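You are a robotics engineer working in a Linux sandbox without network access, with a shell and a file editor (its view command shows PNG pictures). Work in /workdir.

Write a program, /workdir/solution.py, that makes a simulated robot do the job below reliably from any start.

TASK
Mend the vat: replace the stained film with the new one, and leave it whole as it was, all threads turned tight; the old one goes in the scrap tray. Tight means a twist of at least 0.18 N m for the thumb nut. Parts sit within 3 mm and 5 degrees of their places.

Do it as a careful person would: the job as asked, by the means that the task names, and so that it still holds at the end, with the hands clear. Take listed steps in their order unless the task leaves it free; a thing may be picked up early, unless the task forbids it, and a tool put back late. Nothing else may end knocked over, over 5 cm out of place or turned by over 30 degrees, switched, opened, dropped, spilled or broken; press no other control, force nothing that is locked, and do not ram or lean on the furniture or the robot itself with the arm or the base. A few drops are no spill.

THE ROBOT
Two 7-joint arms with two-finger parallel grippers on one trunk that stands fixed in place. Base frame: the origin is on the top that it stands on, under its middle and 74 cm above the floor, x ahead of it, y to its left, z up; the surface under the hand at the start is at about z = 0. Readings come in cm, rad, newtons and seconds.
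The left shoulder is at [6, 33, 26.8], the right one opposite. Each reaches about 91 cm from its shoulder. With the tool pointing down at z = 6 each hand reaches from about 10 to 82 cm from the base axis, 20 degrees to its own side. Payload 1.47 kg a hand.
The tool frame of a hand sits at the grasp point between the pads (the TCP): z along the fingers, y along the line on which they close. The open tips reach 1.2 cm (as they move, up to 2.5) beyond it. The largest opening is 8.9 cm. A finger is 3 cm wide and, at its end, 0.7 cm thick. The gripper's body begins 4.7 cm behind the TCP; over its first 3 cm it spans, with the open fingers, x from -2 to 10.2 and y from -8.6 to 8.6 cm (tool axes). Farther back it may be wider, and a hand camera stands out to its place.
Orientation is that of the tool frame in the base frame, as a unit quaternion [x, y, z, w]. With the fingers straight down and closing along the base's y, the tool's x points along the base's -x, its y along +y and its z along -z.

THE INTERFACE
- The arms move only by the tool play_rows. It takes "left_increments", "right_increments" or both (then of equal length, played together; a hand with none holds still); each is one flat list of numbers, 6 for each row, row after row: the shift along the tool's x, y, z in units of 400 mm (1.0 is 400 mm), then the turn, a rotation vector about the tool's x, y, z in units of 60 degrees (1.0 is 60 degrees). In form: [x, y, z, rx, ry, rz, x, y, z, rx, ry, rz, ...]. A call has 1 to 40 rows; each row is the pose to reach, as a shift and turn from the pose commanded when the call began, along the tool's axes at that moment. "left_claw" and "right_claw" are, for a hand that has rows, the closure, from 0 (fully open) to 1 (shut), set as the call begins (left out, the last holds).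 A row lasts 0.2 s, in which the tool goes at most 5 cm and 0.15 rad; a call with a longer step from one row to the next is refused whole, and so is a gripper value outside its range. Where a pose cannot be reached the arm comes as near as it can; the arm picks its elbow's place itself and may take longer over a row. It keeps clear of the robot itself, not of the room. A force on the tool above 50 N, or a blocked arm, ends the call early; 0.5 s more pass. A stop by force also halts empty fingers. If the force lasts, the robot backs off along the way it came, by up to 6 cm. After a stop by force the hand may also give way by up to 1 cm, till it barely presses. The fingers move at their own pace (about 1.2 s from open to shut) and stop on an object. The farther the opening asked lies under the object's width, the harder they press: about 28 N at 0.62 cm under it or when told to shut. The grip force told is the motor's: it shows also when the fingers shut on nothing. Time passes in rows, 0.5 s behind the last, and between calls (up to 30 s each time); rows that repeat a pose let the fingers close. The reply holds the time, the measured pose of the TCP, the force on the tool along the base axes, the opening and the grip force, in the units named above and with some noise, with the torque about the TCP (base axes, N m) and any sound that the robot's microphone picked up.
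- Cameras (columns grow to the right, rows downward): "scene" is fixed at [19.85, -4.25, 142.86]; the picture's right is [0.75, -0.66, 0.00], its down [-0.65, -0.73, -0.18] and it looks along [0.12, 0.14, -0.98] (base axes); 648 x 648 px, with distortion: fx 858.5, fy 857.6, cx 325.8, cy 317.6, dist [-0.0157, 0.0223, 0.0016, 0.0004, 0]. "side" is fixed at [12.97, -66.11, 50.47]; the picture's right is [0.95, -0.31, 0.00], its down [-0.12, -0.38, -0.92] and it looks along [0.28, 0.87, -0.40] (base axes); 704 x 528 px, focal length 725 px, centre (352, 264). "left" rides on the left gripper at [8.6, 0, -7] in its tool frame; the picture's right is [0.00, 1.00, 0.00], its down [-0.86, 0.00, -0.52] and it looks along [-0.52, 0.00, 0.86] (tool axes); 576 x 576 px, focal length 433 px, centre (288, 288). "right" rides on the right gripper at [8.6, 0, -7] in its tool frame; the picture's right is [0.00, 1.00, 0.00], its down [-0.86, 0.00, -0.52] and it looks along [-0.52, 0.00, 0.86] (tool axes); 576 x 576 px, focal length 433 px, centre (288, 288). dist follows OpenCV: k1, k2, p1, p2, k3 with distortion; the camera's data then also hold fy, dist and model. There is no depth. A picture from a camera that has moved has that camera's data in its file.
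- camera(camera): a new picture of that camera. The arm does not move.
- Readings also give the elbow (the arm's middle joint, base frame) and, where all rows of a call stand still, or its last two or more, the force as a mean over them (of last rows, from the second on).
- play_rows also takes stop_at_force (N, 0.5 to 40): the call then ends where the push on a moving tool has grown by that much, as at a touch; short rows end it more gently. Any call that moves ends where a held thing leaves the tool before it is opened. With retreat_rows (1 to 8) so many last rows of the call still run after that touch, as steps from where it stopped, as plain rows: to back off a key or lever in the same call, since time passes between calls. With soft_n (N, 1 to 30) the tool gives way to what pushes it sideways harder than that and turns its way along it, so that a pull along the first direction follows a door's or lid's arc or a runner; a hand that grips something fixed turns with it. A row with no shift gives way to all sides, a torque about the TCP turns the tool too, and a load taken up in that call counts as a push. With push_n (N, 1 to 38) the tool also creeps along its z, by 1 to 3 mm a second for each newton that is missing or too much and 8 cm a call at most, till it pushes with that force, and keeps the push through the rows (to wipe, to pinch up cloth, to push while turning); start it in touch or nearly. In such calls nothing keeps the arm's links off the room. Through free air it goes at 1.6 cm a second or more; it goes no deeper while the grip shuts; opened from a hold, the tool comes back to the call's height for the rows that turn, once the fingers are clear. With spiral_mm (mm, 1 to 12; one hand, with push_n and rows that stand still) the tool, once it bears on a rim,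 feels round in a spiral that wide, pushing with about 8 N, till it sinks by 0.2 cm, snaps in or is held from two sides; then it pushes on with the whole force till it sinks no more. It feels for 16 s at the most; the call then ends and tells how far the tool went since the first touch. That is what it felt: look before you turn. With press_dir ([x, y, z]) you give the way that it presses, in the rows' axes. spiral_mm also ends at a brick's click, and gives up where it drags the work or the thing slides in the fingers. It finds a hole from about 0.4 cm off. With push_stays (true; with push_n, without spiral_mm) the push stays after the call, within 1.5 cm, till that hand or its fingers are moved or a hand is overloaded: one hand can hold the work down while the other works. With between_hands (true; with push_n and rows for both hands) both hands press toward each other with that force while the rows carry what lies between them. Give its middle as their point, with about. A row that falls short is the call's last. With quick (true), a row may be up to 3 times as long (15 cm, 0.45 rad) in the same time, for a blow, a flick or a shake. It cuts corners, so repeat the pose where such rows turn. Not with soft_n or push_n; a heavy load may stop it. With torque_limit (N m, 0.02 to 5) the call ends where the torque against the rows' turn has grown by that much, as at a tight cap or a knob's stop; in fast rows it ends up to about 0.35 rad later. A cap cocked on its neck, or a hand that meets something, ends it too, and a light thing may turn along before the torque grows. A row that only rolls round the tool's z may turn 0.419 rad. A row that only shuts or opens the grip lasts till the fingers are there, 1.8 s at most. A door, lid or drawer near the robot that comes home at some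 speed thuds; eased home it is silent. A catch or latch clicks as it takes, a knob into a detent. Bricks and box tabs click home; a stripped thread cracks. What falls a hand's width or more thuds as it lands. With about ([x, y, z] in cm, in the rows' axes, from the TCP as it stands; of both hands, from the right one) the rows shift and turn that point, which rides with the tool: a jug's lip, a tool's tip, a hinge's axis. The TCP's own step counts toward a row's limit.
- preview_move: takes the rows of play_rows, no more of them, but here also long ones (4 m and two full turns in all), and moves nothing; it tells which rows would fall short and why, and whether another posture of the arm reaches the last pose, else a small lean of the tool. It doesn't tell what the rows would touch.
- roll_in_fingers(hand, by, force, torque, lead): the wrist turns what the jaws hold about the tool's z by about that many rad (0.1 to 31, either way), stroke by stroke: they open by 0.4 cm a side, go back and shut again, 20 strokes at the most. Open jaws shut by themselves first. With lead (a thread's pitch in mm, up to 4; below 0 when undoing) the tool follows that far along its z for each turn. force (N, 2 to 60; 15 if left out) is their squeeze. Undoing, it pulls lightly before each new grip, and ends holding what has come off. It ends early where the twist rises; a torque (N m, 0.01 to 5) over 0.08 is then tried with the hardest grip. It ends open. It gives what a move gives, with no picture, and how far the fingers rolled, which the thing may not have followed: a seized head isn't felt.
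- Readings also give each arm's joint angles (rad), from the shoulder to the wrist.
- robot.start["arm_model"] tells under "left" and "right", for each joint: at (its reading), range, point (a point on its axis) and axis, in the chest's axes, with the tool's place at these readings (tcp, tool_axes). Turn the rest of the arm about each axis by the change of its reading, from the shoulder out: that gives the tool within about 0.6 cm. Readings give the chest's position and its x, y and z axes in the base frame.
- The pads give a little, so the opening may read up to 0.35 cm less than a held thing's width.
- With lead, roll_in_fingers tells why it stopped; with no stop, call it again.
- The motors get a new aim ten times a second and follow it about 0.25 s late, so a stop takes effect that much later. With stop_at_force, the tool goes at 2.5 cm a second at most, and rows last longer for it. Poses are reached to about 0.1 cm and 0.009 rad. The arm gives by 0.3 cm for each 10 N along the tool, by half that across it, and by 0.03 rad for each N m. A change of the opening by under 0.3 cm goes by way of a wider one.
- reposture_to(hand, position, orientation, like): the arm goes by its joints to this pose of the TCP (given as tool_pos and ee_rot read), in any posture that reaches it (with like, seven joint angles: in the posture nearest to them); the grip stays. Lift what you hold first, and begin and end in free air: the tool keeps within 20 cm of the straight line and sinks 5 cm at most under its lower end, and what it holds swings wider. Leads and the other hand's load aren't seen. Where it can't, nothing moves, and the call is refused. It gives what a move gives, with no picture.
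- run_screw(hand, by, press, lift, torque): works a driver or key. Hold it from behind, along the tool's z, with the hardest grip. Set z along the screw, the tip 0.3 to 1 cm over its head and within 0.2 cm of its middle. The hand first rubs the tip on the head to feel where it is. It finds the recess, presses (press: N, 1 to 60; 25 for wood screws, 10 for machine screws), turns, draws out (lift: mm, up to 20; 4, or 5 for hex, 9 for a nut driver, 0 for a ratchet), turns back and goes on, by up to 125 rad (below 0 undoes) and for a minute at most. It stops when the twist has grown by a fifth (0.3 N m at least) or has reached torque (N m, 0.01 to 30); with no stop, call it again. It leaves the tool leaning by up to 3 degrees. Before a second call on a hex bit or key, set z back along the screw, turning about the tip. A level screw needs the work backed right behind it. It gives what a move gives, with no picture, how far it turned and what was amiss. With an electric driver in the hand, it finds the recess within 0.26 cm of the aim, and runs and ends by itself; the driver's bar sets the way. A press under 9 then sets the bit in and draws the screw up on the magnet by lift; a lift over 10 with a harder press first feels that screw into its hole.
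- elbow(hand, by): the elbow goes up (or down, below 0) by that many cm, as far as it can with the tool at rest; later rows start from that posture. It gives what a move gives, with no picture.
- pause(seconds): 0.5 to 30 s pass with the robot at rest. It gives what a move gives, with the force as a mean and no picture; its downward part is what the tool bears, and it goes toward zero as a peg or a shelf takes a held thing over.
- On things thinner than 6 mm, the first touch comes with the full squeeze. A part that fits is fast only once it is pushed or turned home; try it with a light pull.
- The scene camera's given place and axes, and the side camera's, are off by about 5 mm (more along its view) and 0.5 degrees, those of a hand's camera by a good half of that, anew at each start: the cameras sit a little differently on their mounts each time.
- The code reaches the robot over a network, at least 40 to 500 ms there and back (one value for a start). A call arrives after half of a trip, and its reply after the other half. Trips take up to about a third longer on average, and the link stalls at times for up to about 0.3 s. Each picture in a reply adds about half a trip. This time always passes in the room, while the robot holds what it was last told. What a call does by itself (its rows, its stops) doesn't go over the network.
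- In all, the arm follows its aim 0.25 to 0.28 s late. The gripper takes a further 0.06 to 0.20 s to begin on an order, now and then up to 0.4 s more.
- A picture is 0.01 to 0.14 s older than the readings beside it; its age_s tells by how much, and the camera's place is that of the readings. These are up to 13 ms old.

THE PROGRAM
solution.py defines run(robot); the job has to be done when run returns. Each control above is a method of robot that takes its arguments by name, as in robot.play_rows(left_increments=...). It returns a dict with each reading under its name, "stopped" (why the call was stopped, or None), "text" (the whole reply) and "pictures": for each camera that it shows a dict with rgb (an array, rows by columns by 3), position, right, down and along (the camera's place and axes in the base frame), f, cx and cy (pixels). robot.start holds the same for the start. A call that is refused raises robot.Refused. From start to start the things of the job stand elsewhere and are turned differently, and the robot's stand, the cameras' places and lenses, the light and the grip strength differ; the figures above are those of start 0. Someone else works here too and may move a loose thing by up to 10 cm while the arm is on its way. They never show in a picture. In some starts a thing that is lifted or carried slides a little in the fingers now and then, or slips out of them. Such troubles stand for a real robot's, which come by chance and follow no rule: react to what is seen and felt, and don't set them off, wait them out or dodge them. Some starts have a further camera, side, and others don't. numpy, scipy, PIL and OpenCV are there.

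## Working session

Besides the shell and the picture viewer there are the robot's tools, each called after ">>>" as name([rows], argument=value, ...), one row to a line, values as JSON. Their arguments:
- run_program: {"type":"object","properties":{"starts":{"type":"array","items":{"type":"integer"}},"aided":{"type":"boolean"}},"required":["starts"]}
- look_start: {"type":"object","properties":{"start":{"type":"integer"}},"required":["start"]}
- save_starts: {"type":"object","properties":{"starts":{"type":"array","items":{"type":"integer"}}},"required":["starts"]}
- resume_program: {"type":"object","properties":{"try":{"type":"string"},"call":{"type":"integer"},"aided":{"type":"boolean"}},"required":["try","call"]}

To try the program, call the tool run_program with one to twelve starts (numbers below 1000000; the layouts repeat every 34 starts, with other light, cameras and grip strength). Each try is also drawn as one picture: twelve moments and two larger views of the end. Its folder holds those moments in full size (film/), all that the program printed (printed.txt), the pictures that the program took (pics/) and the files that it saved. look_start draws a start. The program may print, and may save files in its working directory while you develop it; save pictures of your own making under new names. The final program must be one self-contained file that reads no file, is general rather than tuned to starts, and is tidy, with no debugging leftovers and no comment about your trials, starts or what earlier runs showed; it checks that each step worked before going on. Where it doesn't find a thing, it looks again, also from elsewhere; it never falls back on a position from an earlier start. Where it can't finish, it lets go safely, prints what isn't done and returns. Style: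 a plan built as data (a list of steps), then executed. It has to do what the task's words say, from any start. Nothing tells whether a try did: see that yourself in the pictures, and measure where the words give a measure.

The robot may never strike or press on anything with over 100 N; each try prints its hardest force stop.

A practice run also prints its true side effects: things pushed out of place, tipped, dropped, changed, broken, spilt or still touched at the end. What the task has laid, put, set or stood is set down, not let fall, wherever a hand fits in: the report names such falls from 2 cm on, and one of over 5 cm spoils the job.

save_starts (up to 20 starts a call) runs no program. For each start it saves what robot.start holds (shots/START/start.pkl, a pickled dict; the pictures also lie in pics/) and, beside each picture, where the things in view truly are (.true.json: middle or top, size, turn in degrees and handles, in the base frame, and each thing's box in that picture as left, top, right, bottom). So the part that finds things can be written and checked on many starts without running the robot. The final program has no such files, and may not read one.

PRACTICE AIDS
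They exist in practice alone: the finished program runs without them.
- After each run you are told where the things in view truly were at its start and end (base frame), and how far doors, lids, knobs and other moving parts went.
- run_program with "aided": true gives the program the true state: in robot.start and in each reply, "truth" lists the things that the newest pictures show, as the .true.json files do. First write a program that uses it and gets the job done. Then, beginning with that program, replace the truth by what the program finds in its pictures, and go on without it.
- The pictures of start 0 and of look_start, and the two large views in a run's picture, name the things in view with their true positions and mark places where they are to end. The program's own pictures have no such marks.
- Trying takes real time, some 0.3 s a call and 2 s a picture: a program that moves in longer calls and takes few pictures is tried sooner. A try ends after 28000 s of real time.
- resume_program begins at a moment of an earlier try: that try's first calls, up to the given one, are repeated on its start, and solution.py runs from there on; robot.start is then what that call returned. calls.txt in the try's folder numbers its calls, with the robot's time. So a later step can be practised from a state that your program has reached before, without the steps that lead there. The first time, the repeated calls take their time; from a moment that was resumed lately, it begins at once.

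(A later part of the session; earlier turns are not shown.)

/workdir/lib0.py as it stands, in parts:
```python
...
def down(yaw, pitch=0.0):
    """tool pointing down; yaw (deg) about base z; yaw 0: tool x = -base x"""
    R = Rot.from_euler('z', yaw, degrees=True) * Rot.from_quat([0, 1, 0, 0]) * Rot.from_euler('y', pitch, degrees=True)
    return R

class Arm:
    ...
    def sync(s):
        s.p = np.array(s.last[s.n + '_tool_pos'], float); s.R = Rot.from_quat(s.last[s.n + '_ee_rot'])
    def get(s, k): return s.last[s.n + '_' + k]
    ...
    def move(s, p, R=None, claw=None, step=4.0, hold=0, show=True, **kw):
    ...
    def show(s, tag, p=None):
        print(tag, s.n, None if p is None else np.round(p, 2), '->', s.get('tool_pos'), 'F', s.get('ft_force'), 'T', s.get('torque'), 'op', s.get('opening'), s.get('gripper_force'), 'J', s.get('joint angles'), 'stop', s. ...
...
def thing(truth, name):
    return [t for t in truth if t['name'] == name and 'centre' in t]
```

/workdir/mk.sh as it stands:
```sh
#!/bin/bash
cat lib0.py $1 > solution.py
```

View /workdir/v/a.jpg

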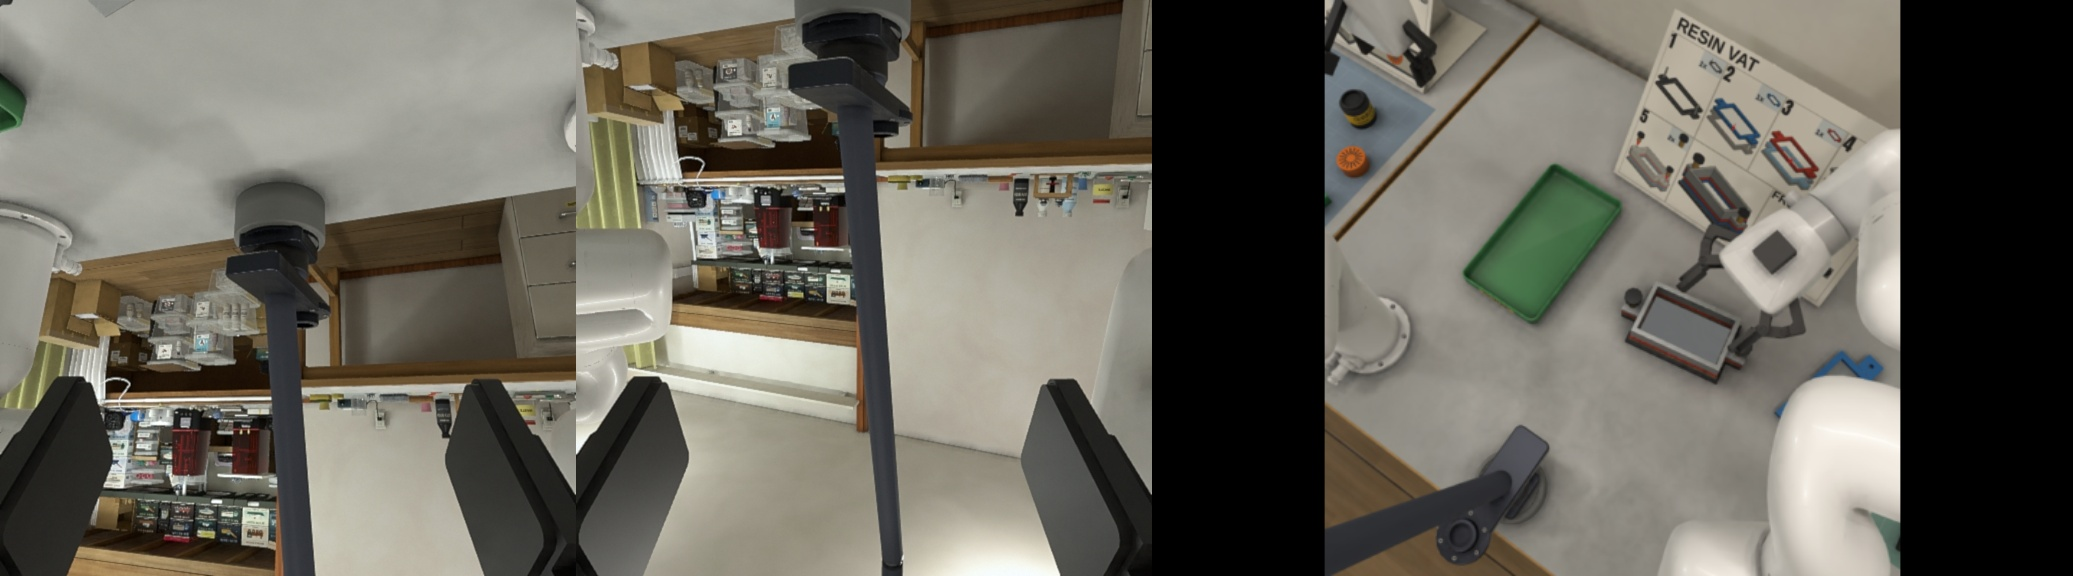

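```bash
cd /workdir; python3 - <<'E'
import pickle,numpy as np
for s in range(0,40,3):
    st=pickle.load(open(f'shots/{s}/start.pkl','rb'))
    P=st['pictures']
    print(s,[(k,P[k]['rgb'].shape[:2],P[k]['f'],'dist' in P[k]) for k in P], P['side']['position'], st['left_joint angles'][6], st['right_joint angles'][6], st['left_ee_rot'])
E
cat > e5.py <<'E'
def short(r):
    return ' | '.join(l for l in r['text'].split('\n') if not l.startswith(('left_','chest','right_elbow')))
N = [0]
def snap(A, tag):
    N[0] += 1
    r = A.r.camera(camera=A.n)
    pickle.dump(dict(pic=r['pictures'][A.n], p=A.get('tool_pos'), q=A.get('ee_rot'), op=A.get('opening'), truth=r.get('truth')), open('%02d_%s.pkl' % (N[0], tag), 'wb'))
    A.T = {}
    for t in r['truth']:
        if 'centre' in t: A.T.setdefault(t['name'], []).append(t)
    print('snap', N[0], tag, [(t['name'], t['centre'], t['yaw'], t['tilt']) for t in r['truth'] if 'centre' in t and t['name'] in ('vat foot', 'thumb nut', 'vat wall', 'seal frame', 'stained film', 'new film')])
def fine(A, p, R, n=2, **kw):
    for i in range(n): A.move(p, R, hold=1, show=(i == n - 1), **kw)
def roll(A, ang, claw, wait=2, lead=0.0, **kw):
    n = int(np.ceil(abs(ang) / 0.41))
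    rows = [[0] * 6] * wait + [[0, 0, lead * ang / 6.283 * i / n / 40, 0, 0, ang * i / n / (np.pi / 3)] for i in range(1, n + 1)]
    A.last = A.r.play_rows(right_increments=[float(v) for r in rows for v in r], right_claw=claw, **kw); A.sync(); A.show('roll %.2f' % ang)
def run(robot):
    T = robot.start['truth']
    vat = thing(T, 'vat foot')[0]; c = np.array(vat['centre']); yaw = vat['yaw']
    A = Arm(robot, 'right'); L = Arm(robot, 'left')
    L.move([20, 55, 32], down(0))
    def view(target, yawd, dist, pitch, name):
        R = down(yawd, pitch)
        along = R.apply([-0.5184, 0, 0.8551]); cam = np.array(target) - along * dist
        p = cam - R.apply([8.6, 0, -7])
        A.move(p, R, hold=2, show=False)
        snap(A, name)
    c[2] = 3
    view(c, 8, 26, 10, 'cal'); view(c, -82, 28, 0, 'cal'); view(c, -82, 22, 31, 'cal'); view(c, -172, 26, 10, 'cal'); view(c, -250, 30, 10, 'cal'); view(c, -172, 36, 31, 'cal')
    spots = [[20, -8, 0], [20, -14, 0]]
    for k in (1, 0):
        A.move([c[0] - 3, c[1], 18], down(-172), claw=0.55); snap(A, 'vat')
        n = np.array(sorted([t for t in A.T['thumb nut'] if t['centre'][2] > 4], key=lambda t: -t['centre'][1])[0 if k == 0 else -1]['centre'])
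        A.move([n[0], n[1], 11], down(-172), show=False); snap(A, 'overnut')
        fine(A, [n[0], n[1], 8.1], down(-172)); snap(A, 'atnut')
        if k == 1:
            roll(A, 0.0001, 1.0, wait=4); snap(A, 'nutheld')
            for j in range(6):
                rows = [0, 0, 0, 0, 0, 0.03 / 1.047] * 3
                A.last = robot.play_rows(right_increments=rows); A.sync(); A.show('tight', None); print(A.last.get('right_mean force'))
            snap(A, 'twisted')
            roll(A, -0.18, 1.0, wait=0)
            roll(A, 0.0001, 0.55, wait=3); snap(A, 'twisted2')
        for j in range(7):
            j7 = A.get('joint angles')[6]
            roll(A, 2.7 - j7, 0.55, wait=2)
            try: roll(A, -5.4, 0.8, wait=3, lead=0.1)
            except robot.Refused as e:
                print('refused', e); roll(A, -5.4, 0.8, wait=3)
            snap(A, 'stroke')
        A.move(A.p + [0, 0, 2.5], step=0.3, stop_at_force=3); snap(A, 'nutup')
        s = spots[k]
        A.move(A.p + [0, 0, 1.5]); A.move([s[0], s[1], A.p[2]], down(-60))
        A.move([s[0], s[1], 5.6]); A.move([s[0], s[1], 3.5], step=0.15, stop_at_force=2); snap(A, 'nutdown')
        A.move(A.p, claw=0.5, hold=3); A.move(A.p + [0, 0, 10]); snap(A, 'nutparked')
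    for name, top, half, spot, syaw in (('vat wall', 5.3, 4.2, [44, -12], -90), ('seal frame', 2.7, 4.2, [14, 10], -90), ('stained film', 1.8, 4.3, [34.6, 19.5], 0)):
        view(c, -82, 26, 10, name[:4] + 'on'); view(c, -172, 26, 10, name[:4] + 'on')
        t = A.T[name][0]; a = np.radians(t['yaw']); u = np.array([np.cos(a), np.sin(a), 0]); v = np.array([-u[1], u[0], 0])
        g = np.array(t['centre']) - half * v + 1.8 * u
        R = down(t['yaw'] - 180)
        tipz = top - (1.5 if name == 'vat wall' else 0.7)
        A.move([g[0], g[1], 11], R, claw=0.72, show=False); snap(A, 'overbar')
        fine(A, [g[0], g[1], tipz + 3.2], R)
        A.move([g[0], g[1], tipz + 2.53], R, step=0.15, stop_at_force=3)
        A.move(A.p, claw=1.0, hold=5); snap(A, name[:4] + 'held')
        up = 5.7 - (top - (2.6 if name == 'vat wall' else 0.9))
        A.move(A.p + [0, 0, up], step=0.5, stop_at_force=8); snap(A, name[:4] + 'lifted')
        print(short(robot.pause(seconds=2)))
        R2 = down(syaw - 180 if syaw else -180)
        off = R2.apply(R.inv().apply(g - np.array(t['centre'])))
        A.move([spot[0] + off[0], spot[1] + off[1], A.p[2]], R2); snap(A, name[:4] + 'carried')
        A.move(A.p - [0, 0, 4.5]); A.move(A.p - [0, 0, 2], step=0.15, stop_at_force=2)
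        A.move(A.p, claw=0.72, hold=3); A.move(A.p + [0, 0, 13]); snap(A, name[:4] + 'parked')
        view([spot[0], spot[1], 0], -172, 30, 10, name[:4] + 'parked')
    view(c, -82, 26, 10, 'foot'); view(c, -172, 26, 10, 'foot'); view(c + [1, -8, 0], -172, 16, -15, 'foot'); view(c, -172, 22, 31, 'foot')
    t = thing(T, 'new film')[0]
    A.move([34, -25, 22], down(-196)); view(t['centre'], -196, 26, 10, 'new')
    a = np.radians(t['yaw']); u = np.array([np.cos(a), np.sin(a), 0]); v = np.array([-u[1], u[0], 0])
    g = np.array(t['centre']) - 4.3 * v + 1.8 * u; R = down(t['yaw'] - 180)
    A.move([g[0], g[1], 8], R, claw=0.72); snap(A, 'overbar')
    fine(A, [g[0], g[1], 3.5], R); A.move([g[0], g[1], 2.0], R, step=0.1, stop_at_force=2)
    A.move([g[0], g[1], 2.75], R)
    A.move(A.p, claw=1.0, hold=5); snap(A, 'newheld')
    A.move(A.p + [0, 0, 5.7]); snap(A, 'newlifted')
    f = thing(T, 'vat foot')[0]; R2 = down(f['yaw'] - 180); off = R2.apply(R.inv().apply(g - np.array(t['centre'])))
    A.move([c[0] + off[0], c[1] + off[1], A.p[2]], R2, hold=2); snap(A, 'newhover')
    A.move(A.p + [0, 0, 4], hold=2); snap(A, 'newhover')
    A.move(A.p + [0, -4, 0], hold=2); snap(A, 'newhover')
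    snap(A, 'end'); r = robot.camera(camera='scene'); pickle.dump(dict(pic=r['pictures']['scene'], truth=r['truth']), open('scene.pkl', 'wb'))
E
./mk.sh e5.py
```

```text
0 [('scene', (648, 648), 858.5, True), ('right', (576, 576), 433.0, False), ('left', (576, 576), 433.0, False), ('side', (528, 704), 725.3, False)] [ 12.97 -66.11  50.47] 2.459 -2.271 [0.0, 1.0, 0.0, 0.0]
3 [('scene', (648, 648), 792.1, True), ('right', (576, 576), 433.0, False), ('left', (576, 576), 433.0, False), ('side', (528, 704), 711.0, False)] [ -9.87 -97.43  35.64] -2.416 2.608 [0.0, 1.0, 0.0, 0.0]
6 [('scene', (648, 648), 757.7, True), ('right', (576, 576), 433.0, False), ('left', (576, 576), 433.0, False), ('side', (528, 704), 600.6, False)] [ 54.27 -82.44  54.4 ] -2.71 -2.47 [0.0, 1.0, 0.0, 0.0]
9 [('scene', (648, 648), 764.7, True), ('right', (576, 576), 433.0, False), ('left', (576, 576), 433.0, False), ('side', (528, 704), 725.3, False)] [ 24.81 -83.75  39.32] -2.417 -2.409 [0.0, 1.0, 0.0, 0.0]
12 [('scene', (648, 648), 822.1, True), ('right', (576, 576), 433.0, False), ('left', (576, 576), 433.0, False), ('side', (528, 704), 700.1, False)] [ 8.49 71.49 51.22] -2.417 -2.414 [0.0, 1.0, 0.0, 0.0]
15 [('scene', (648, 648), 638.0, True), ('right', (576, 576), 433.0, False), ('left', (576, 576), 433.0, False), ('side', (528, 704), 725.3, False)] [-42.74  53.85  32.15] -2.471 -2.416 [0.0, 1.0, 0.0, 0.0]
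18 [('scene', (648, 648), 678.8, True), ('right', (576, 576), 433.0, False), ('left', (576, 576), 433.0, False), ('side', (528, 704), 725.3, False)] [ 17.87 -95.98  39.98] -2.494 2.492 [-0.001, 1.0, 0.001, 0.001]
21 [('scene', (648, 648), 714.4, True), ('right', (576, 576), 433.0, False), ('left', (576, 576), 433.0, False), ('side', (528, 704), 639.6, False)] [ 18.45 -66.79  43.86] 2.735 -2.372 [0.0, 1.0, 0.0, 0.0]
24 [('scene', (648, 648), 700.5, True), ('right', (576, 576), 433.0, False), ('left', (576, 576), 433.0, False), ('side', (528, 704), 725.3, False)] [-97.77 171.26  58.29] -2.416 -2.431 [0.0, 1.0, 0.0, 0.0]
27 [('scene', (648, 648), 561.0, True), ('right', (576, 576), 433.0, False), ('left', (576, 576), 433.0, False), ('side', (528, 704), 665.5, False)] [ 44.08 -85.17  44.73] -2.623 -2.426 [0.0, 1.0, 0.0, 0.0]
30 [('scene', (648, 648), 744.5, True), ('right', (576, 576), 433.0, False), ('left', (576, 576), 433.0, False), ('side', (528, 704), 685.6, False)] [33.75 66.11 36.69] -2.45 2.52 [0.0, 1.0, 0.0, 0.0]
33 [('scene', (648, 648), 681.9, True), ('right', (576, 576), 433.0, False), ('left', (576, 576), 433.0, False), ('side', (528, 704), 666.9, False)] [23.94 71.57 41.1 ] -2.443 -2.426 [-0.001, 1.0, 0.0, 0.0]
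36 [('scene', (648, 648), 858.5, True), ('right', (576, 576), 433.0, False), ('left', (576, 576), 433.0, False), ('side', (528, 704), 685.8, False)] [22.71 73.93 39.39] -2.382 2.489 [0.0, 1.0, 0.0, 0.0]
39 [('scene', (648, 648), 759.5, True), ('right', (576, 576), 433.0, False), ('left', (576, 576), 433.0, False), ('side', (528, 704), 697.9, False)] [ 22.87 -76.65  33.62] -2.761 -2.557 [0.0, 1.0, 0.0, 0.0]
```

>>> run_program(starts=[32], aided=true)

```text
start 32: the program ran to its end; ended at 321 s after 199 calls; force stops 0; side effects: vat film is still touched; picture: runs/007_start32/film.png
truly, at the start (base frame, cm): vat foot middle [34.0, -8.3, 2.5], turned -82.0 degrees; new film middle [37.0, -33.1, 0.5], turned -16.0 degrees; seal frame middle [34.0, -8.3, 2.2], turned -82.0 degrees; vat wall middle [34.0, -8.3, 4.0], turned -82.0 degrees; thumb nut middle [32.7, 0.6, 5.3], turned -82.0 degrees; thumb nut middle [35.2, -17.2, 5.3], turned -82.0 degrees; stained film middle [34.0, -8.3, 1.4], turned -82.0 degrees; scrap tray top [34.6, 19.5, 0.4], turned 0.0 degrees; vat leaflet middle [60.9, -3.8, 13.3], turned -94.0 degrees; scrap tray middle [34.6, 19.5, 1.3], turned 0.0 degrees; radar scanner middle [39.4, -49.5, 0.8], turned -93.0 degrees
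truly, at the end (base frame, cm): vat foot middle [33.8, -8.4, 2.5], turned -82.0 degrees; new film middle [34.2, -12.2, 10.2], turned -82.0 degrees; seal frame middle [14.1, 10.0, 0.5], turned -90.0 degrees; vat wall middle [44.2, -12.0, 1.8], turned -89.0 degrees; thumb nut middle [20.0, -7.8, 1.8], turned -164.0 degrees; thumb nut middle [20.0, -14.1, 1.8], turned -152.0 degrees; stained film middle [34.6, 19.6, 0.9], turned 0.0 degrees; scrap tray top [34.6, 19.5, 0.4], turned 0.0 degrees; battery pack middle [18.8, 57.0, 1.1], turned -101.0 degrees; vent cap middle [28.3, 57.0, 1.3], turned -90.0 degrees; vat leaflet middle [60.9, -3.8, 13.3], turned -94.0 degrees; charcoal cartridge middle [36.8, 63.0, 2.9], turned -90.0 degrees; scrap tray middle [34.6, 19.5, 1.3], turned 0.0 degrees; radar scanner middle [39.4, -49.5, 0.8], turned -93.0 degrees; towing post middle [25.6, -50.5, 1.4], turned -86.0 degrees; filter chassis middle [26.8, 78.0, 1.1], turned -90.0 degrees
8, 1.8], -164.0, 0), ('thumb nut', [20.0, -14.1, 1.8], -152.0, 0), ('stained film', [34.6, 19.6, 0.9], 0.0, 0)]
move right [ 37.49 -37.76   8.5 ] -> [37.55, -37.82, 8.54] F [-0.5, -0.3, -1.0] T [-0.01, 0.0, -0.02] op 0.98 27.5 J [-2.0, 0.915, 1.803, 2.674, -1.056, 1.089, 0.904] stop None t 315.2
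snap 67 newlifted [('vat foot', [33.8, -8.4, 2.5], -82.0, 0), ('new film', [37.0, -33.2, 6.2], -16.0, 0), ('seal frame', [14.1, 10.0, 0.5], -90.0, 0), ('vat wall', [44.2, -12.0, 1.8], -89.0, 6), ('thumb nut', [20.0, -7.8, 1.8], -164.0, 0), ('thumb nut', [20.0, -14.1, 1.8], -152.0, 0), ('stained film', [34.6, 19.6, 0.9], 0.0, 0)]
move right [ 29.99 -10.68   8.54] -> [30.14, -10.53, 8.57] F [0.0, 0.1, -0.1] T [-0.05, 0.05, 0.03] op 0.98 28.0 J [-1.426, 0.365, 2.121, 2.704, -0.494, 0.698, 2.548] stop None t 318.0
snap 68 newhover [('vat foot', [33.8, -8.4, 2.5], -82.0, 0), ('new film', [34.2, -8.2, 6.3], -82.0, 0), ('seal frame', [14.1, 10.0, 0.5], -90.0, 0), ('vat wall', [44.2, -12.0, 1.8], -89.0, 6), ('thumb nut', [20.0, -7.8, 1.8], -164.0, 0), ('thumb nut', [20.0, -14.1, 1.8], -152.0, 0), ('stained film', [34.6, 19.6, 0.9], 0.0, 0)]
move right [ 30.14 -10.53  12.57] -> [30.2, -10.65, 12.51] F [-0.1, 0.0, -0.6] T [-0.03, 0.05, 0.02] op 0.98 28.4 J [-1.487, 0.501, 2.222, 2.658, -0.522, 0.876, 2.583] stop None t 319.3
snap 69 newhover [('vat foot', [33.8, -8.4, 2.5], -82.0, 0), ('new film', [34.2, -8.3, 10.2], -82.0, 0), ('seal frame', [14.1, 10.0, 0.5], -90.0, 0), ('vat wall', [44.2, -12.0, 1.8], -89.0, 6), ('thumb nut', [20.0, -7.8, 1.8], -164.0, 0), ('thumb nut', [20.0, -14.1, 1.8], -152.0, 0), ('stained film', [34.6, 19.6, 0.9], 0.0, 0)]
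move right [ 30.2  -14.65  12.51] -> [30.16, -14.49, 12.48] F [-0.4, 0.9, -0.9] T [-0.02, 0.03, 0.01] op 0.98 27.7 J [-1.613, 0.628, 2.243, 2.73, -0.609, 0.935, 2.56] stop None t 320.5
snap 70 newhover [('vat foot', [33.8, -8.4, 2.5], -82.0, 0), ('new film', [34.2, -12.2, 10.2], -82.0, 0), ('seal frame', [14.1, 10.0, 0.5], -90.0, 0), ('vat wall', [44.2, -12.0, 1.8], -89.0, 6), ('thumb nut', [20.0, -7.8, 1.8], -164.0, 0), ('thumb nut', [20.0, -14.1, 1.8], -152.0, 0), ('stained film', [34.6, 19.6, 0.9], 0.0, 0)]
snap 71 end [('vat foot', [33.8, -8.4, 2.5], -82.0, 0), ('new film', [34.2, -12.2, 10.2], -82.0, 0), ('seal frame', [14.1, 10.0, 0.5], -90.0, 0), ('vat wall', [44.2, -12.0, 1.8], -89.0, 6), ('thumb nut', [20.0, -7.8, 1.8], -164.0, 0), ('thumb nut', [20.0, -14.1, 1.8], -152.0, 0), ('stained film', [34.6, 19.6, 0.9], 0.0, 0)]
```

```bash
cd /workdir; sed -e 's/stopped in row.*tool got/STOP/' -e "s/'//g" -e 's/thumb nut/N/g; s/vat foot/F/g; s/vat wall/W/g; s/seal frame/S/g; s/stained film/O/g; s/new film/B/g; s/right //; s/J \[.*, \([-0-9.]*\)\] stop/J7 \1/' runs/007*/printed.txt | grep -v '^snap' | cut -c1-170 | head -42
```

```text
move left [20 55 32] -> [19.88, 54.94, 31.96] F [0.0, 0.9, -0.2] T [0.0, 0.0, -0.02] op 8.9 0.0 J7 -2.866 None t 2.9
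move [31.  -8.3 18. ] -> [31.07, -8.26, 17.94] F [-0.3, 0.2, 0.8] T [0.0, 0.01, -0.01] op 3.98 0.0 J7 0.682 None t 22.4
move [ 35.2 -17.2   8.1] -> [35.35, -17.24, 8.13] F [-0.2, 0.6, -0.4] T [0.02, 0.0, -0.01] op 3.98 0.1 J7 0.424 None t 25.9
roll 0.00 None -> [35.34, -17.24, 8.12] F [-0.1, -0.3, 0.6] T [-0.03, 0.0, 0.01] op 2.68 27.9 J7 0.426 None t 28.2
tight None -> [35.25, -17.23, 8.11] F [0.6, 0.1, -2.1] T [0.0, 0.0, -0.06] op 2.68 27.8 J7 0.454 None t 30.3
[1.07, 0.5, -0.25]
tight None -> [35.25, -17.24, 8.11] F [-3.6, 0.1, -0.2] T [-0.01, 0.05, 0.04] op 2.68 27.4 J7 0.476 None t 31.4
[-2.85, 0.97, -0.19]
tight None -> [35.34, -17.25, 8.14] F [0.1, 1.5, -2.0] T [-0.08, 0.01, 0.02] op 2.68 27.8 J7 0.51 None t 32.6
[-0.33, 0.42, -2.86]
tight None -> [35.43, -17.25, 8.15] F [-1.1, 1.9, -3.3] T [-0.04, -0.01, 0.08] op 2.68 27.7 J7 0.534 None t 33.8
[-0.83, 1.1, -3.18]
tight None -> [35.38, -17.25, 8.17] F [-0.3, 0.9, -3.2] T [0.02, 0.02, 0.06] op 2.68 27.7 J7 0.565 None t 35.1
[-0.77, 1.13, -2.52]
tight None -> [35.36, -17.26, 8.15] F [-0.8, 0.3, -2.3] T [-0.01, -0.02, 0.13] op 2.68 27.6 J7 0.595 None t 36.3
[-0.4, 0.13, -2.61]
roll -0.18 None -> [35.39, -17.24, 8.13] F [0.3, 0.1, -1.0] T [-0.01, -0.04, -0.07] op 2.68 27.6 J7 0.422 None t 37.2
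roll 0.00 None -> [35.39, -17.24, 8.12] F [0.4, -0.7, -1.5] T [0.01, 0.0, 0.02] op 4.04 0.0 J7 0.421 None t 39.7
roll 2.28 None -> [35.31, -17.33, 8.27] F [-0.1, -0.3, 1.0] T [0.0, 0.01, 0.05] op 4.04 0.0 J7 2.656 None t 42.0
roll -5.40 None -> [35.25, -17.29, 8.38] F [-3.5, -2.6, 4.5] T [0.01, 0.02, 0.0] op 2.69 22.6 J7 -2.552 None t 46.5
roll 5.25 None -> [35.36, -17.26, 8.24] F [0.7, 0.1, 0.9] T [-0.01, 0.01, 0.04] op 4.03 0.1 J7 2.494 None t 51.0
roll -5.40 None -> [35.35, -17.27, 8.31] F [-1.4, 0.0, 0.3] T [-0.03, 0.01, 0.02] op 2.68 26.9 J7 -2.691 None t 55.6
roll 5.39 None -> [35.32, -17.31, 8.36] F [-0.1, -0.6, 1.1] T [0.01, -0.03, -0.01] op 4.0 0.0 J7 2.482 None t 60.0
roll -5.40 None -> [35.38, -17.28, 8.48] F [0.2, 0.4, -0.2] T [-0.03, 0.0, 0.04] op 2.68 27.9 J7 -2.704 None t 64.6
roll 5.40 None -> [35.38, -17.32, 8.49] F [0.1, -0.3, 0.5] T [0.03, -0.03, -0.03] op 4.04 0.1 J7 2.491 None t 68.8
roll -5.40 None -> [35.32, -17.27, 8.56] F [-2.5, -2.1, 1.4] T [0.0, 0.0, 0.0] op 2.68 22.7 J7 -2.7 None t 73.4
roll 5.40 None -> [35.37, -17.26, 8.57] F [-0.4, 0.6, 0.3] T [0.02, 0.0, -0.01] op 3.96 0.1 J7 2.489 None t 77.7
roll -5.40 None -> [35.36, -17.29, 8.63] F [-0.6, -0.3, 0.3] T [0.02, 0.02, -0.02] op 2.65 28.1 J7 -2.698 None t 82.2
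roll 5.40 None -> [35.37, -17.32, 8.63] F [0.5, -0.1, 0.0] T [0.02, -0.04, -0.03] op 4.03 0.1 J7 2.478 None t 86.7
roll -5.40 None -> [35.37, -17.28, 8.79] F [0.4, 0.5, 2.1] T [0.01, 0.02, 0.0] op 2.68 22.1 J7 -2.698 None t 91.3
roll 5.40 None -> [35.38, -17.31, 8.72] F [-1.2, 0.0, -0.4] T [0.03, 0.01, 0.02] op 4.05 0.0 J7 2.473 None t 95.6
roll -5.40 None -> [35.36, -17.31, 8.87] F [-0.3, 0.7, -0.7] T [0.1, 0.09, 0.0] op 2.7 22.3 J7 -2.702 None t 100.1
move [ 35.36 -17.31  11.37] -> [35.41, -17.3, 11.39] F [-0.4, -0.1, 0.1] T [-0.04, 0.01, 0.0] op 2.7 22.1 J7 -2.674 None t 102.6
move [ 35.41 -17.3   12.89] -> [35.37, -17.28, 12.83] F [-0.4, 1.7, -0.7] T [-0.02, 0.01, 0.01] op 2.7 22.9 J7 -2.663 None t 103.5
move [ 20.   -14.    12.83] -> [19.97, -13.98, 12.78] F [0.6, -0.1, -0.7] T [0.02, 0.01, 0.02] op 2.7 23.0 J7 -1.096 None t 106.2
move [ 20.  -14.    5.6] -> [20.04, -13.9, 5.62] F [-0.4, 0.7, 0.2] T [-0.03, -0.03, -0.01] op 2.7 23.0 J7 -1.1 None t 107.2
move [ 20.  -14.    3.5] -> [20.03, -14.08, 4.62] F [0.2, 0.4, -0.1] T [0.01, 0.02, 0.05] op 2.7 22.8 J7 -1.101 STOP t 109.7
move [ 20.03 -14.08   4.62] -> [20.03, -14.07, 4.61] F [0.0, -0.1, 0.6] T [0.0, -0.03, -0.01] op 4.44 0.1 J7 -1.101 None t 111.6
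move [ 20.03 -14.07  14.61] -> [19.95, -14.17, 14.75] F [-0.2, -0.5, 0.1] T [-0.02, -0.01, 0.01] op 4.44 0.0 J7 -1.103 None t 112.7
move [31.  -8.3 18. ] -> [31.11, -8.25, 17.89] F [-0.5, 0.5, -0.1] T [-0.01, -0.01, -0.02] op 3.96 0.0 J7 0.565 None t 116.6
move [32.7  0.5  8.1] -> [32.81, 0.53, 8.11] F [-1.2, -0.8, -0.1] T [-0.01, 0.0, 0.0] op 3.96 0.0 J7 0.808 None t 120.1
roll 1.89 None -> [32.81, 0.53, 8.22] F [0.3, -0.5, 0.6] T [-0.02, 0.02, 0.02] op 3.96 0.1 J7 2.691 None t 122.2
```

```bash
cd /workdir; sed -e 's/stopped in row.*tool got/STOP/' -e "s/'//g" -e 's/thumb nut/N/g; s/vat foot/F/g; s/vat wall/W/g; s/seal frame/S/g; s/stained film/O/g; s/new film/B/g; s/right //; s/J \[.*, \([-0-9.]*\)\] stop/J7 \1/' runs/007*/printed.txt > v/p.txt; grep -E '^snap (9|1[0-9]|2[0-9]|3[0-4]) ' v/p.txt | sed -E 's/\((B|S|W|O), [^)]*\),? ?//g' | cut -c1-150; grep -A200 'snap 35' v/p.txt | grep -v '^snap' | sed -E 's/t: .*right_mean force/mean/; s/\| right_torque.*//' | grep -E 'STOP|mean|op 0\.|op 1\.' | cut -c1-150
```

```text
snap 9 atnut [(F, [34.0, -8.3, 2.5], -82.0, 0), (N, [32.7, 0.6, 5.3], -82.0, 0), (N, [35.2, -17.2, 5.3], -82.0, 0), ]
snap 10 nutheld [(F, [34.0, -8.3, 2.5], -82.0, 0), (N, [32.7, 0.6, 5.3], -82.0, 0), (N, [35.2, -17.2, 5.3], -82.0, 0), ]
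snap 11 twisted [(F, [34.0, -8.3, 2.5], -82.0, 0), (N, [32.7, 0.6, 5.3], -82.0, 0), (N, [35.2, -17.2, 5.4], -92.0, 0), ]
snap 12 twisted2 [(F, [34.0, -8.4, 2.5], -82.0, 0), (N, [32.7, 0.6, 5.3], -82.0, 0), (N, [35.3, -17.3, 5.3], -82.0, 0), ]
snap 13 stroke [(F, [34.0, -8.4, 2.5], -82.0, 0), (N, [32.7, 0.6, 5.3], -82.0, 0), (N, [35.3, -17.3, 5.4], -133.0, 0), ]
snap 14 stroke [(F, [34.0, -8.4, 2.5], -82.0, 0), (N, [32.7, 0.5, 5.3], -82.0, 0), (N, [35.3, -17.3, 5.5], 177.0, 0), ]
snap 15 stroke [(F, [34.0, -8.4, 2.5], -82.0, 0), (N, [32.7, 0.5, 5.3], -82.0, 0), (N, [35.3, -17.3, 5.6], 126.0, 0), ]
snap 16 stroke [(F, [34.0, -8.4, 2.5], -82.0, 0), (N, [32.7, 0.5, 5.3], -82.0, 0), (N, [35.3, -17.3, 5.7], 75.0, 0), ]
snap 17 stroke [(F, [34.0, -8.4, 2.5], -82.0, 0), (N, [32.7, 0.5, 5.3], -82.0, 0), (N, [35.3, -17.3, 5.8], 25.0, 0), ]
snap 18 stroke [(F, [34.0, -8.4, 2.5], -82.0, 0), (N, [32.7, 0.5, 5.3], -82.0, 0), (N, [35.3, -17.3, 5.9], -26.0, 0), ]
snap 19 stroke [(F, [34.0, -8.4, 2.5], -82.0, 0), (N, [32.7, 0.5, 5.3], -82.0, 0), (N, [35.4, -17.3, 6.0], -76.0, 0), ]
snap 20 nutup [(F, [34.0, -8.4, 2.5], -82.0, 0), (N, [32.7, 0.5, 5.3], -82.0, 0), (N, [35.4, -17.3, 8.5], -76.0, 0), ]
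snap 21 nutdown [(F, [34.0, -8.4, 2.5], -82.0, 0), (N, [32.7, 0.5, 5.3], -82.0, 0), (N, [20.0, -14.1, 1.8], -152.0, 0), ]
snap 22 nutparked [(F, [34.0, -8.4, 2.5], -82.0, 0), (N, [32.7, 0.5, 5.3], -82.0, 0), (N, [20.0, -14.1, 1.8], -152.0, 0), ]
snap 23 vat [(F, [34.0, -8.4, 2.5], -82.0, 0), (N, [32.7, 0.5, 5.3], -82.0, 0), (N, [20.0, -14.1, 1.8], -152.0, 0), ]
snap 24 overnut [(F, [34.0, -8.4, 2.5], -82.0, 0), (N, [32.7, 0.5, 5.3], -82.0, 0), (N, [20.0, -14.1, 1.8], -152.0, 0), ]
snap 25 atnut [(F, [34.0, -8.4, 2.5], -82.0, 0), (N, [32.7, 0.5, 5.3], -82.0, 0), (N, [20.0, -14.1, 1.8], -152.0, 0), ]
snap 26 stroke [(F, [34.0, -8.4, 2.5], -82.0, 0), (N, [32.7, 0.5, 5.4], -132.0, 0), (N, [20.0, -14.1, 1.8], -152.0, 0), ]
snap 27 stroke [(F, [34.0, -8.4, 2.5], -82.0, 0), (N, [32.7, 0.5, 5.5], 178.0, 0), (N, [20.0, -14.1, 1.8], -152.0, 0), ]
snap 28 stroke [(F, [34.0, -8.4, 2.5], -82.0, 0), (N, [32.7, 0.5, 5.6], 127.0, 0), (N, [20.0, -14.1, 1.8], -152.0, 0), ]
snap 29 stroke [(F, [34.0, -8.4, 2.5], -82.0, 0), (N, [32.7, 0.5, 5.7], 77.0, 0), (N, [20.0, -14.1, 1.8], -152.0, 0), ]
snap 30 stroke [(F, [34.0, -8.4, 2.5], -82.0, 0), (N, [32.7, 0.5, 5.8], 27.0, 0), (N, [20.0, -14.1, 1.8], -152.0, 0), ]
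snap 31 stroke [(F, [34.0, -8.4, 2.5], -82.0, 0), (N, [32.7, 0.5, 5.9], -23.0, 0), (N, [20.0, -14.1, 1.8], -152.0, 0), ]
snap 32 stroke [(F, [34.0, -8.4, 2.5], -81.0, 0), (N, [32.7, 0.5, 5.9], -74.0, 0), (N, [20.0, -14.1, 1.8], -152.0, 0), ]
snap 33 nutup [(F, [34.0, -8.4, 2.5], -81.0, 0), (N, [32.7, 0.5, 6.0], -74.0, 0), (N, [20.0, -14.1, 1.8], -152.0, 0), ]
snap 34 nutdown [(F, [34.0, -8.4, 2.5], -81.0, 0), (N, [20.0, -7.8, 1.8], -164.0, 0), (N, [20.0, -14.1, 1.8], -152.0, 0), ]
move [ 30.1  -10.86   6.38] -> [30.11, -10.86, 6.38] F [0.8, -0.9, -0.1] T [0.0, -0.04, -0.11] op 0.82 27.3 J7 1.466 None t 206.1
move [ 30.11 -10.86   9.38] -> [30.1, -10.92, 9.26] F [-0.4, 0.1, -3.3] T [-0.07, 0.16, 0.0] op 0.82 28.4 J7 1.489 None t 208.2
mean: [0.09, 0.06, -2.8] 
move [ 39.8  -13.8    9.26] -> [39.75, -13.72, 9.45] F [0.4, 0.5, -2.8] T [-0.07, 0.08, 0.02] op 0.82 28.1 J7 1.496 None t 212.0
move [ 39.75 -13.72   4.95] -> [39.83, -13.75, 5.3] F [-1.1, -0.9, 6.8] T [-0.08, 0.17, -0.01] op 0.82 27.8 J7 1.45 None t 213.1
move [ 39.83 -13.75   3.3 ] -> [39.83, -13.79, 5.31] F [0.0, -0.1, -1.9] T [-0.06, 0.09, 0.02] op 0.82 28.1 J7 1.45 STOP t 214.1
move [ 29.85 -10.68   4.53] -> [29.84, -10.68, 4.52] F [-0.4, -0.1, 0.4] T [-0.01, 0.0, 0.03] op 0.89 27.8 J7 1.347 None t 237.8
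move [ 29.84 -10.68   8.42] -> [29.8, -10.71, 8.35] F [0.2, 1.1, -0.4] T [-0.01, 0.04, 0.0] op 0.89 27.4 J7 1.398 None t 240.1
mean: [0.08, 0.2, -0.72] 
move [9.8  8.2  8.35] -> [9.68, 8.37, 8.22] F [0.3, 0.0, -1.4] T [-0.05, 0.01, -0.01] op 0.89 27.5 J7 2.33 None t 245.3
move [9.68 8.37 3.72] -> [9.84, 8.19, 3.77] F [-0.1, 0.2, 0.3] T [0.03, 0.01, 0.0] op 0.89 27.5 J7 2.353 None t 246.6
move [9.84 8.19 1.77] -> [9.83, 8.27, 2.72] F [0.7, 0.3, -0.2] T [0.06, 0.0, 0.03] op 0.89 28.4 J7 2.365 STOP t 249.1
move [ 29.7  -10.78   3.68] -> [29.72, -10.79, 3.73] F [0.9, -0.1, 0.2] T [0.02, -0.09, -0.07] op 1.01 28.0 J7 1.997 None t 273.0
move [ 29.72 -10.79   8.53] -> [29.79, -10.78, 8.53] F [-0.5, -0.4, -0.9] T [0.0, 0.04, 0.0] op 1.01 28.1 J7 1.834 None t 275.6
mean: [0.08, -0.16, -0.61] 
move [36.4  15.2   8.53] -> [36.42, 15.25, 8.56] F [-0.4, 0.4, -0.1] T [0.0, 0.0, 0.0] op 1.01 27.7 J7 1.459 None t 281.4
move [36.42 15.25  4.06] -> [36.52, 15.22, 4.0] F [0.6, -0.1, -0.7] T [-0.01, 0.01, 0.03] op 1.01 28.3 J7 1.489 None t 282.4
move [36.52 15.22  2.  ] -> [36.43, 15.28, 3.28] F [-2.1, -0.8, 0.2] T [-0.01, -0.06, 0.0] op 1.01 27.6 J7 1.494 STOP t 284.5
move [ 37.55 -37.73   2.  ] -> [37.6, -37.84, 2.69] F [0.3, 0.4, 0.0] T [0.03, -0.01, 0.01] op 2.54 0.1 J7 0.986 STOP t 310.8
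move [ 37.5  -37.77   2.81] -> [37.49, -37.76, 2.8] F [-0.8, 0.3, 0.4] T [0.08, 0.05, -0.01] op 0.98 28.2 J7 0.997 None t 313.9
move [ 37.49 -37.76   8.5 ] -> [37.55, -37.82, 8.54] F [-0.5, -0.3, -1.0] T [-0.01, 0.0, -0.02] op 0.98 27.5 J7 0.904 None t 315.2
move [ 29.99 -10.68   8.54] -> [30.14, -10.53, 8.57] F [0.0, 0.1, -0.1] T [-0.05, 0.05, 0.03] op 0.98 28.0 J7 2.548 None t 318.0
move [ 30.14 -10.53  12.57] -> [30.2, -10.65, 12.51] F [-0.1, 0.0, -0.6] T [-0.03, 0.05, 0.02] op 0.98 28.4 J7 2.583 None t 319.3
move [ 30.2  -14.65  12.51] -> [30.16, -14.49, 12.48] F [-0.4, 0.9, -0.9] T [-0.02, 0.03, 0.01] op 0.98 27.7 J7 2.56 None t 320.5
```

```bash
cd /workdir; cat > mont.py <<'E'
import pickle,cv2,numpy as np,glob,sys
def mont(ims,cols,out,s=1.0):
    ims=[cv2.resize(i,None,fx=s,fy=s,interpolation=cv2.INTER_AREA) if s!=1 else i for i in ims]
    while len(ims)%cols: ims.append(ims[0]*0)
    cv2.imwrite(out,np.vstack([np.hstack(ims[i:i+cols]) for i in range(0,len(ims),cols)]))
def load(d,n): return pickle.load(open(glob.glob(f'{d}/{int(n):02d}_*.pkl')[0],'rb'))
if __name__=='__main__':
    d=sys.argv[1]; ims=[]
    for n in sys.argv[4:]:
        im=load(d,n)['pic']['rgb'][:,:,::-1].copy(); cv2.putText(im,n,(5,25),0,0.8,(0,0,255),2); ims.append(im)
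    mont(ims,int(sys.argv[2]),'v/a.jpg',float(sys.argv[3]))
E
ls runs/007_start32/*.pkl | xargs -n1 basename | tr '\n' ' '; python3 mont.py runs/007_start32 3 1 9 20 22 39 46 53 62 66 68
```

```text
01_cal.pkl 02_cal.pkl 03_cal.pkl 04_cal.pkl 05_cal.pkl 06_cal.pkl 07_vat.pkl 08_overnut.pkl 09_atnut.pkl 10_nutheld.pkl 11_twisted.pkl 12_twisted2.pkl 13_stroke.pkl 14_stroke.pkl 15_stroke.pkl 16_stroke.pkl 17_stroke.pkl 18_stroke.pkl 19_stroke.pkl 20_nutup.pkl 21_nutdown.pkl 22_nutparked.pkl 23_vat.pkl 24_overnut.pkl 25_atnut.pkl 26_stroke.pkl 27_stroke.pkl 28_stroke.pkl 29_stroke.pkl 30_stroke.pkl 31_stroke.pkl 32_stroke.pkl 33_nutup.pkl 34_nutdown.pkl 35_nutparked.pkl 36_vat on.pkl 37_vat on.pkl 38_overbar.pkl 39_vat held.pkl 40_vat lifted.pkl 41_vat carried.pkl 42_vat parked.pkl 43_vat parked.pkl 44_sealon.pkl 45_sealon.pkl 46_overbar.pkl 47_sealheld.pkl 48_seallifted.pkl 49_sealcarried.pkl 50_sealparked.pkl 51_sealparked.pkl 52_staion.pkl 53_staion.pkl 54_overbar.pkl 55_staiheld.pkl 56_stailifted.pkl 57_staicarried.pkl 58_staiparked.pkl 59_staiparked.pkl 60_foot.pkl 61_foot.pkl 62_foot.pkl 63_foot.pkl 64_new.pkl 65_overbar.pkl 66_newheld.pkl 67_newlifted.pkl 68_newhover.pkl 69_newhover.pkl 70_newhover.pkl 71_end.pkl scene.pkl 
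```

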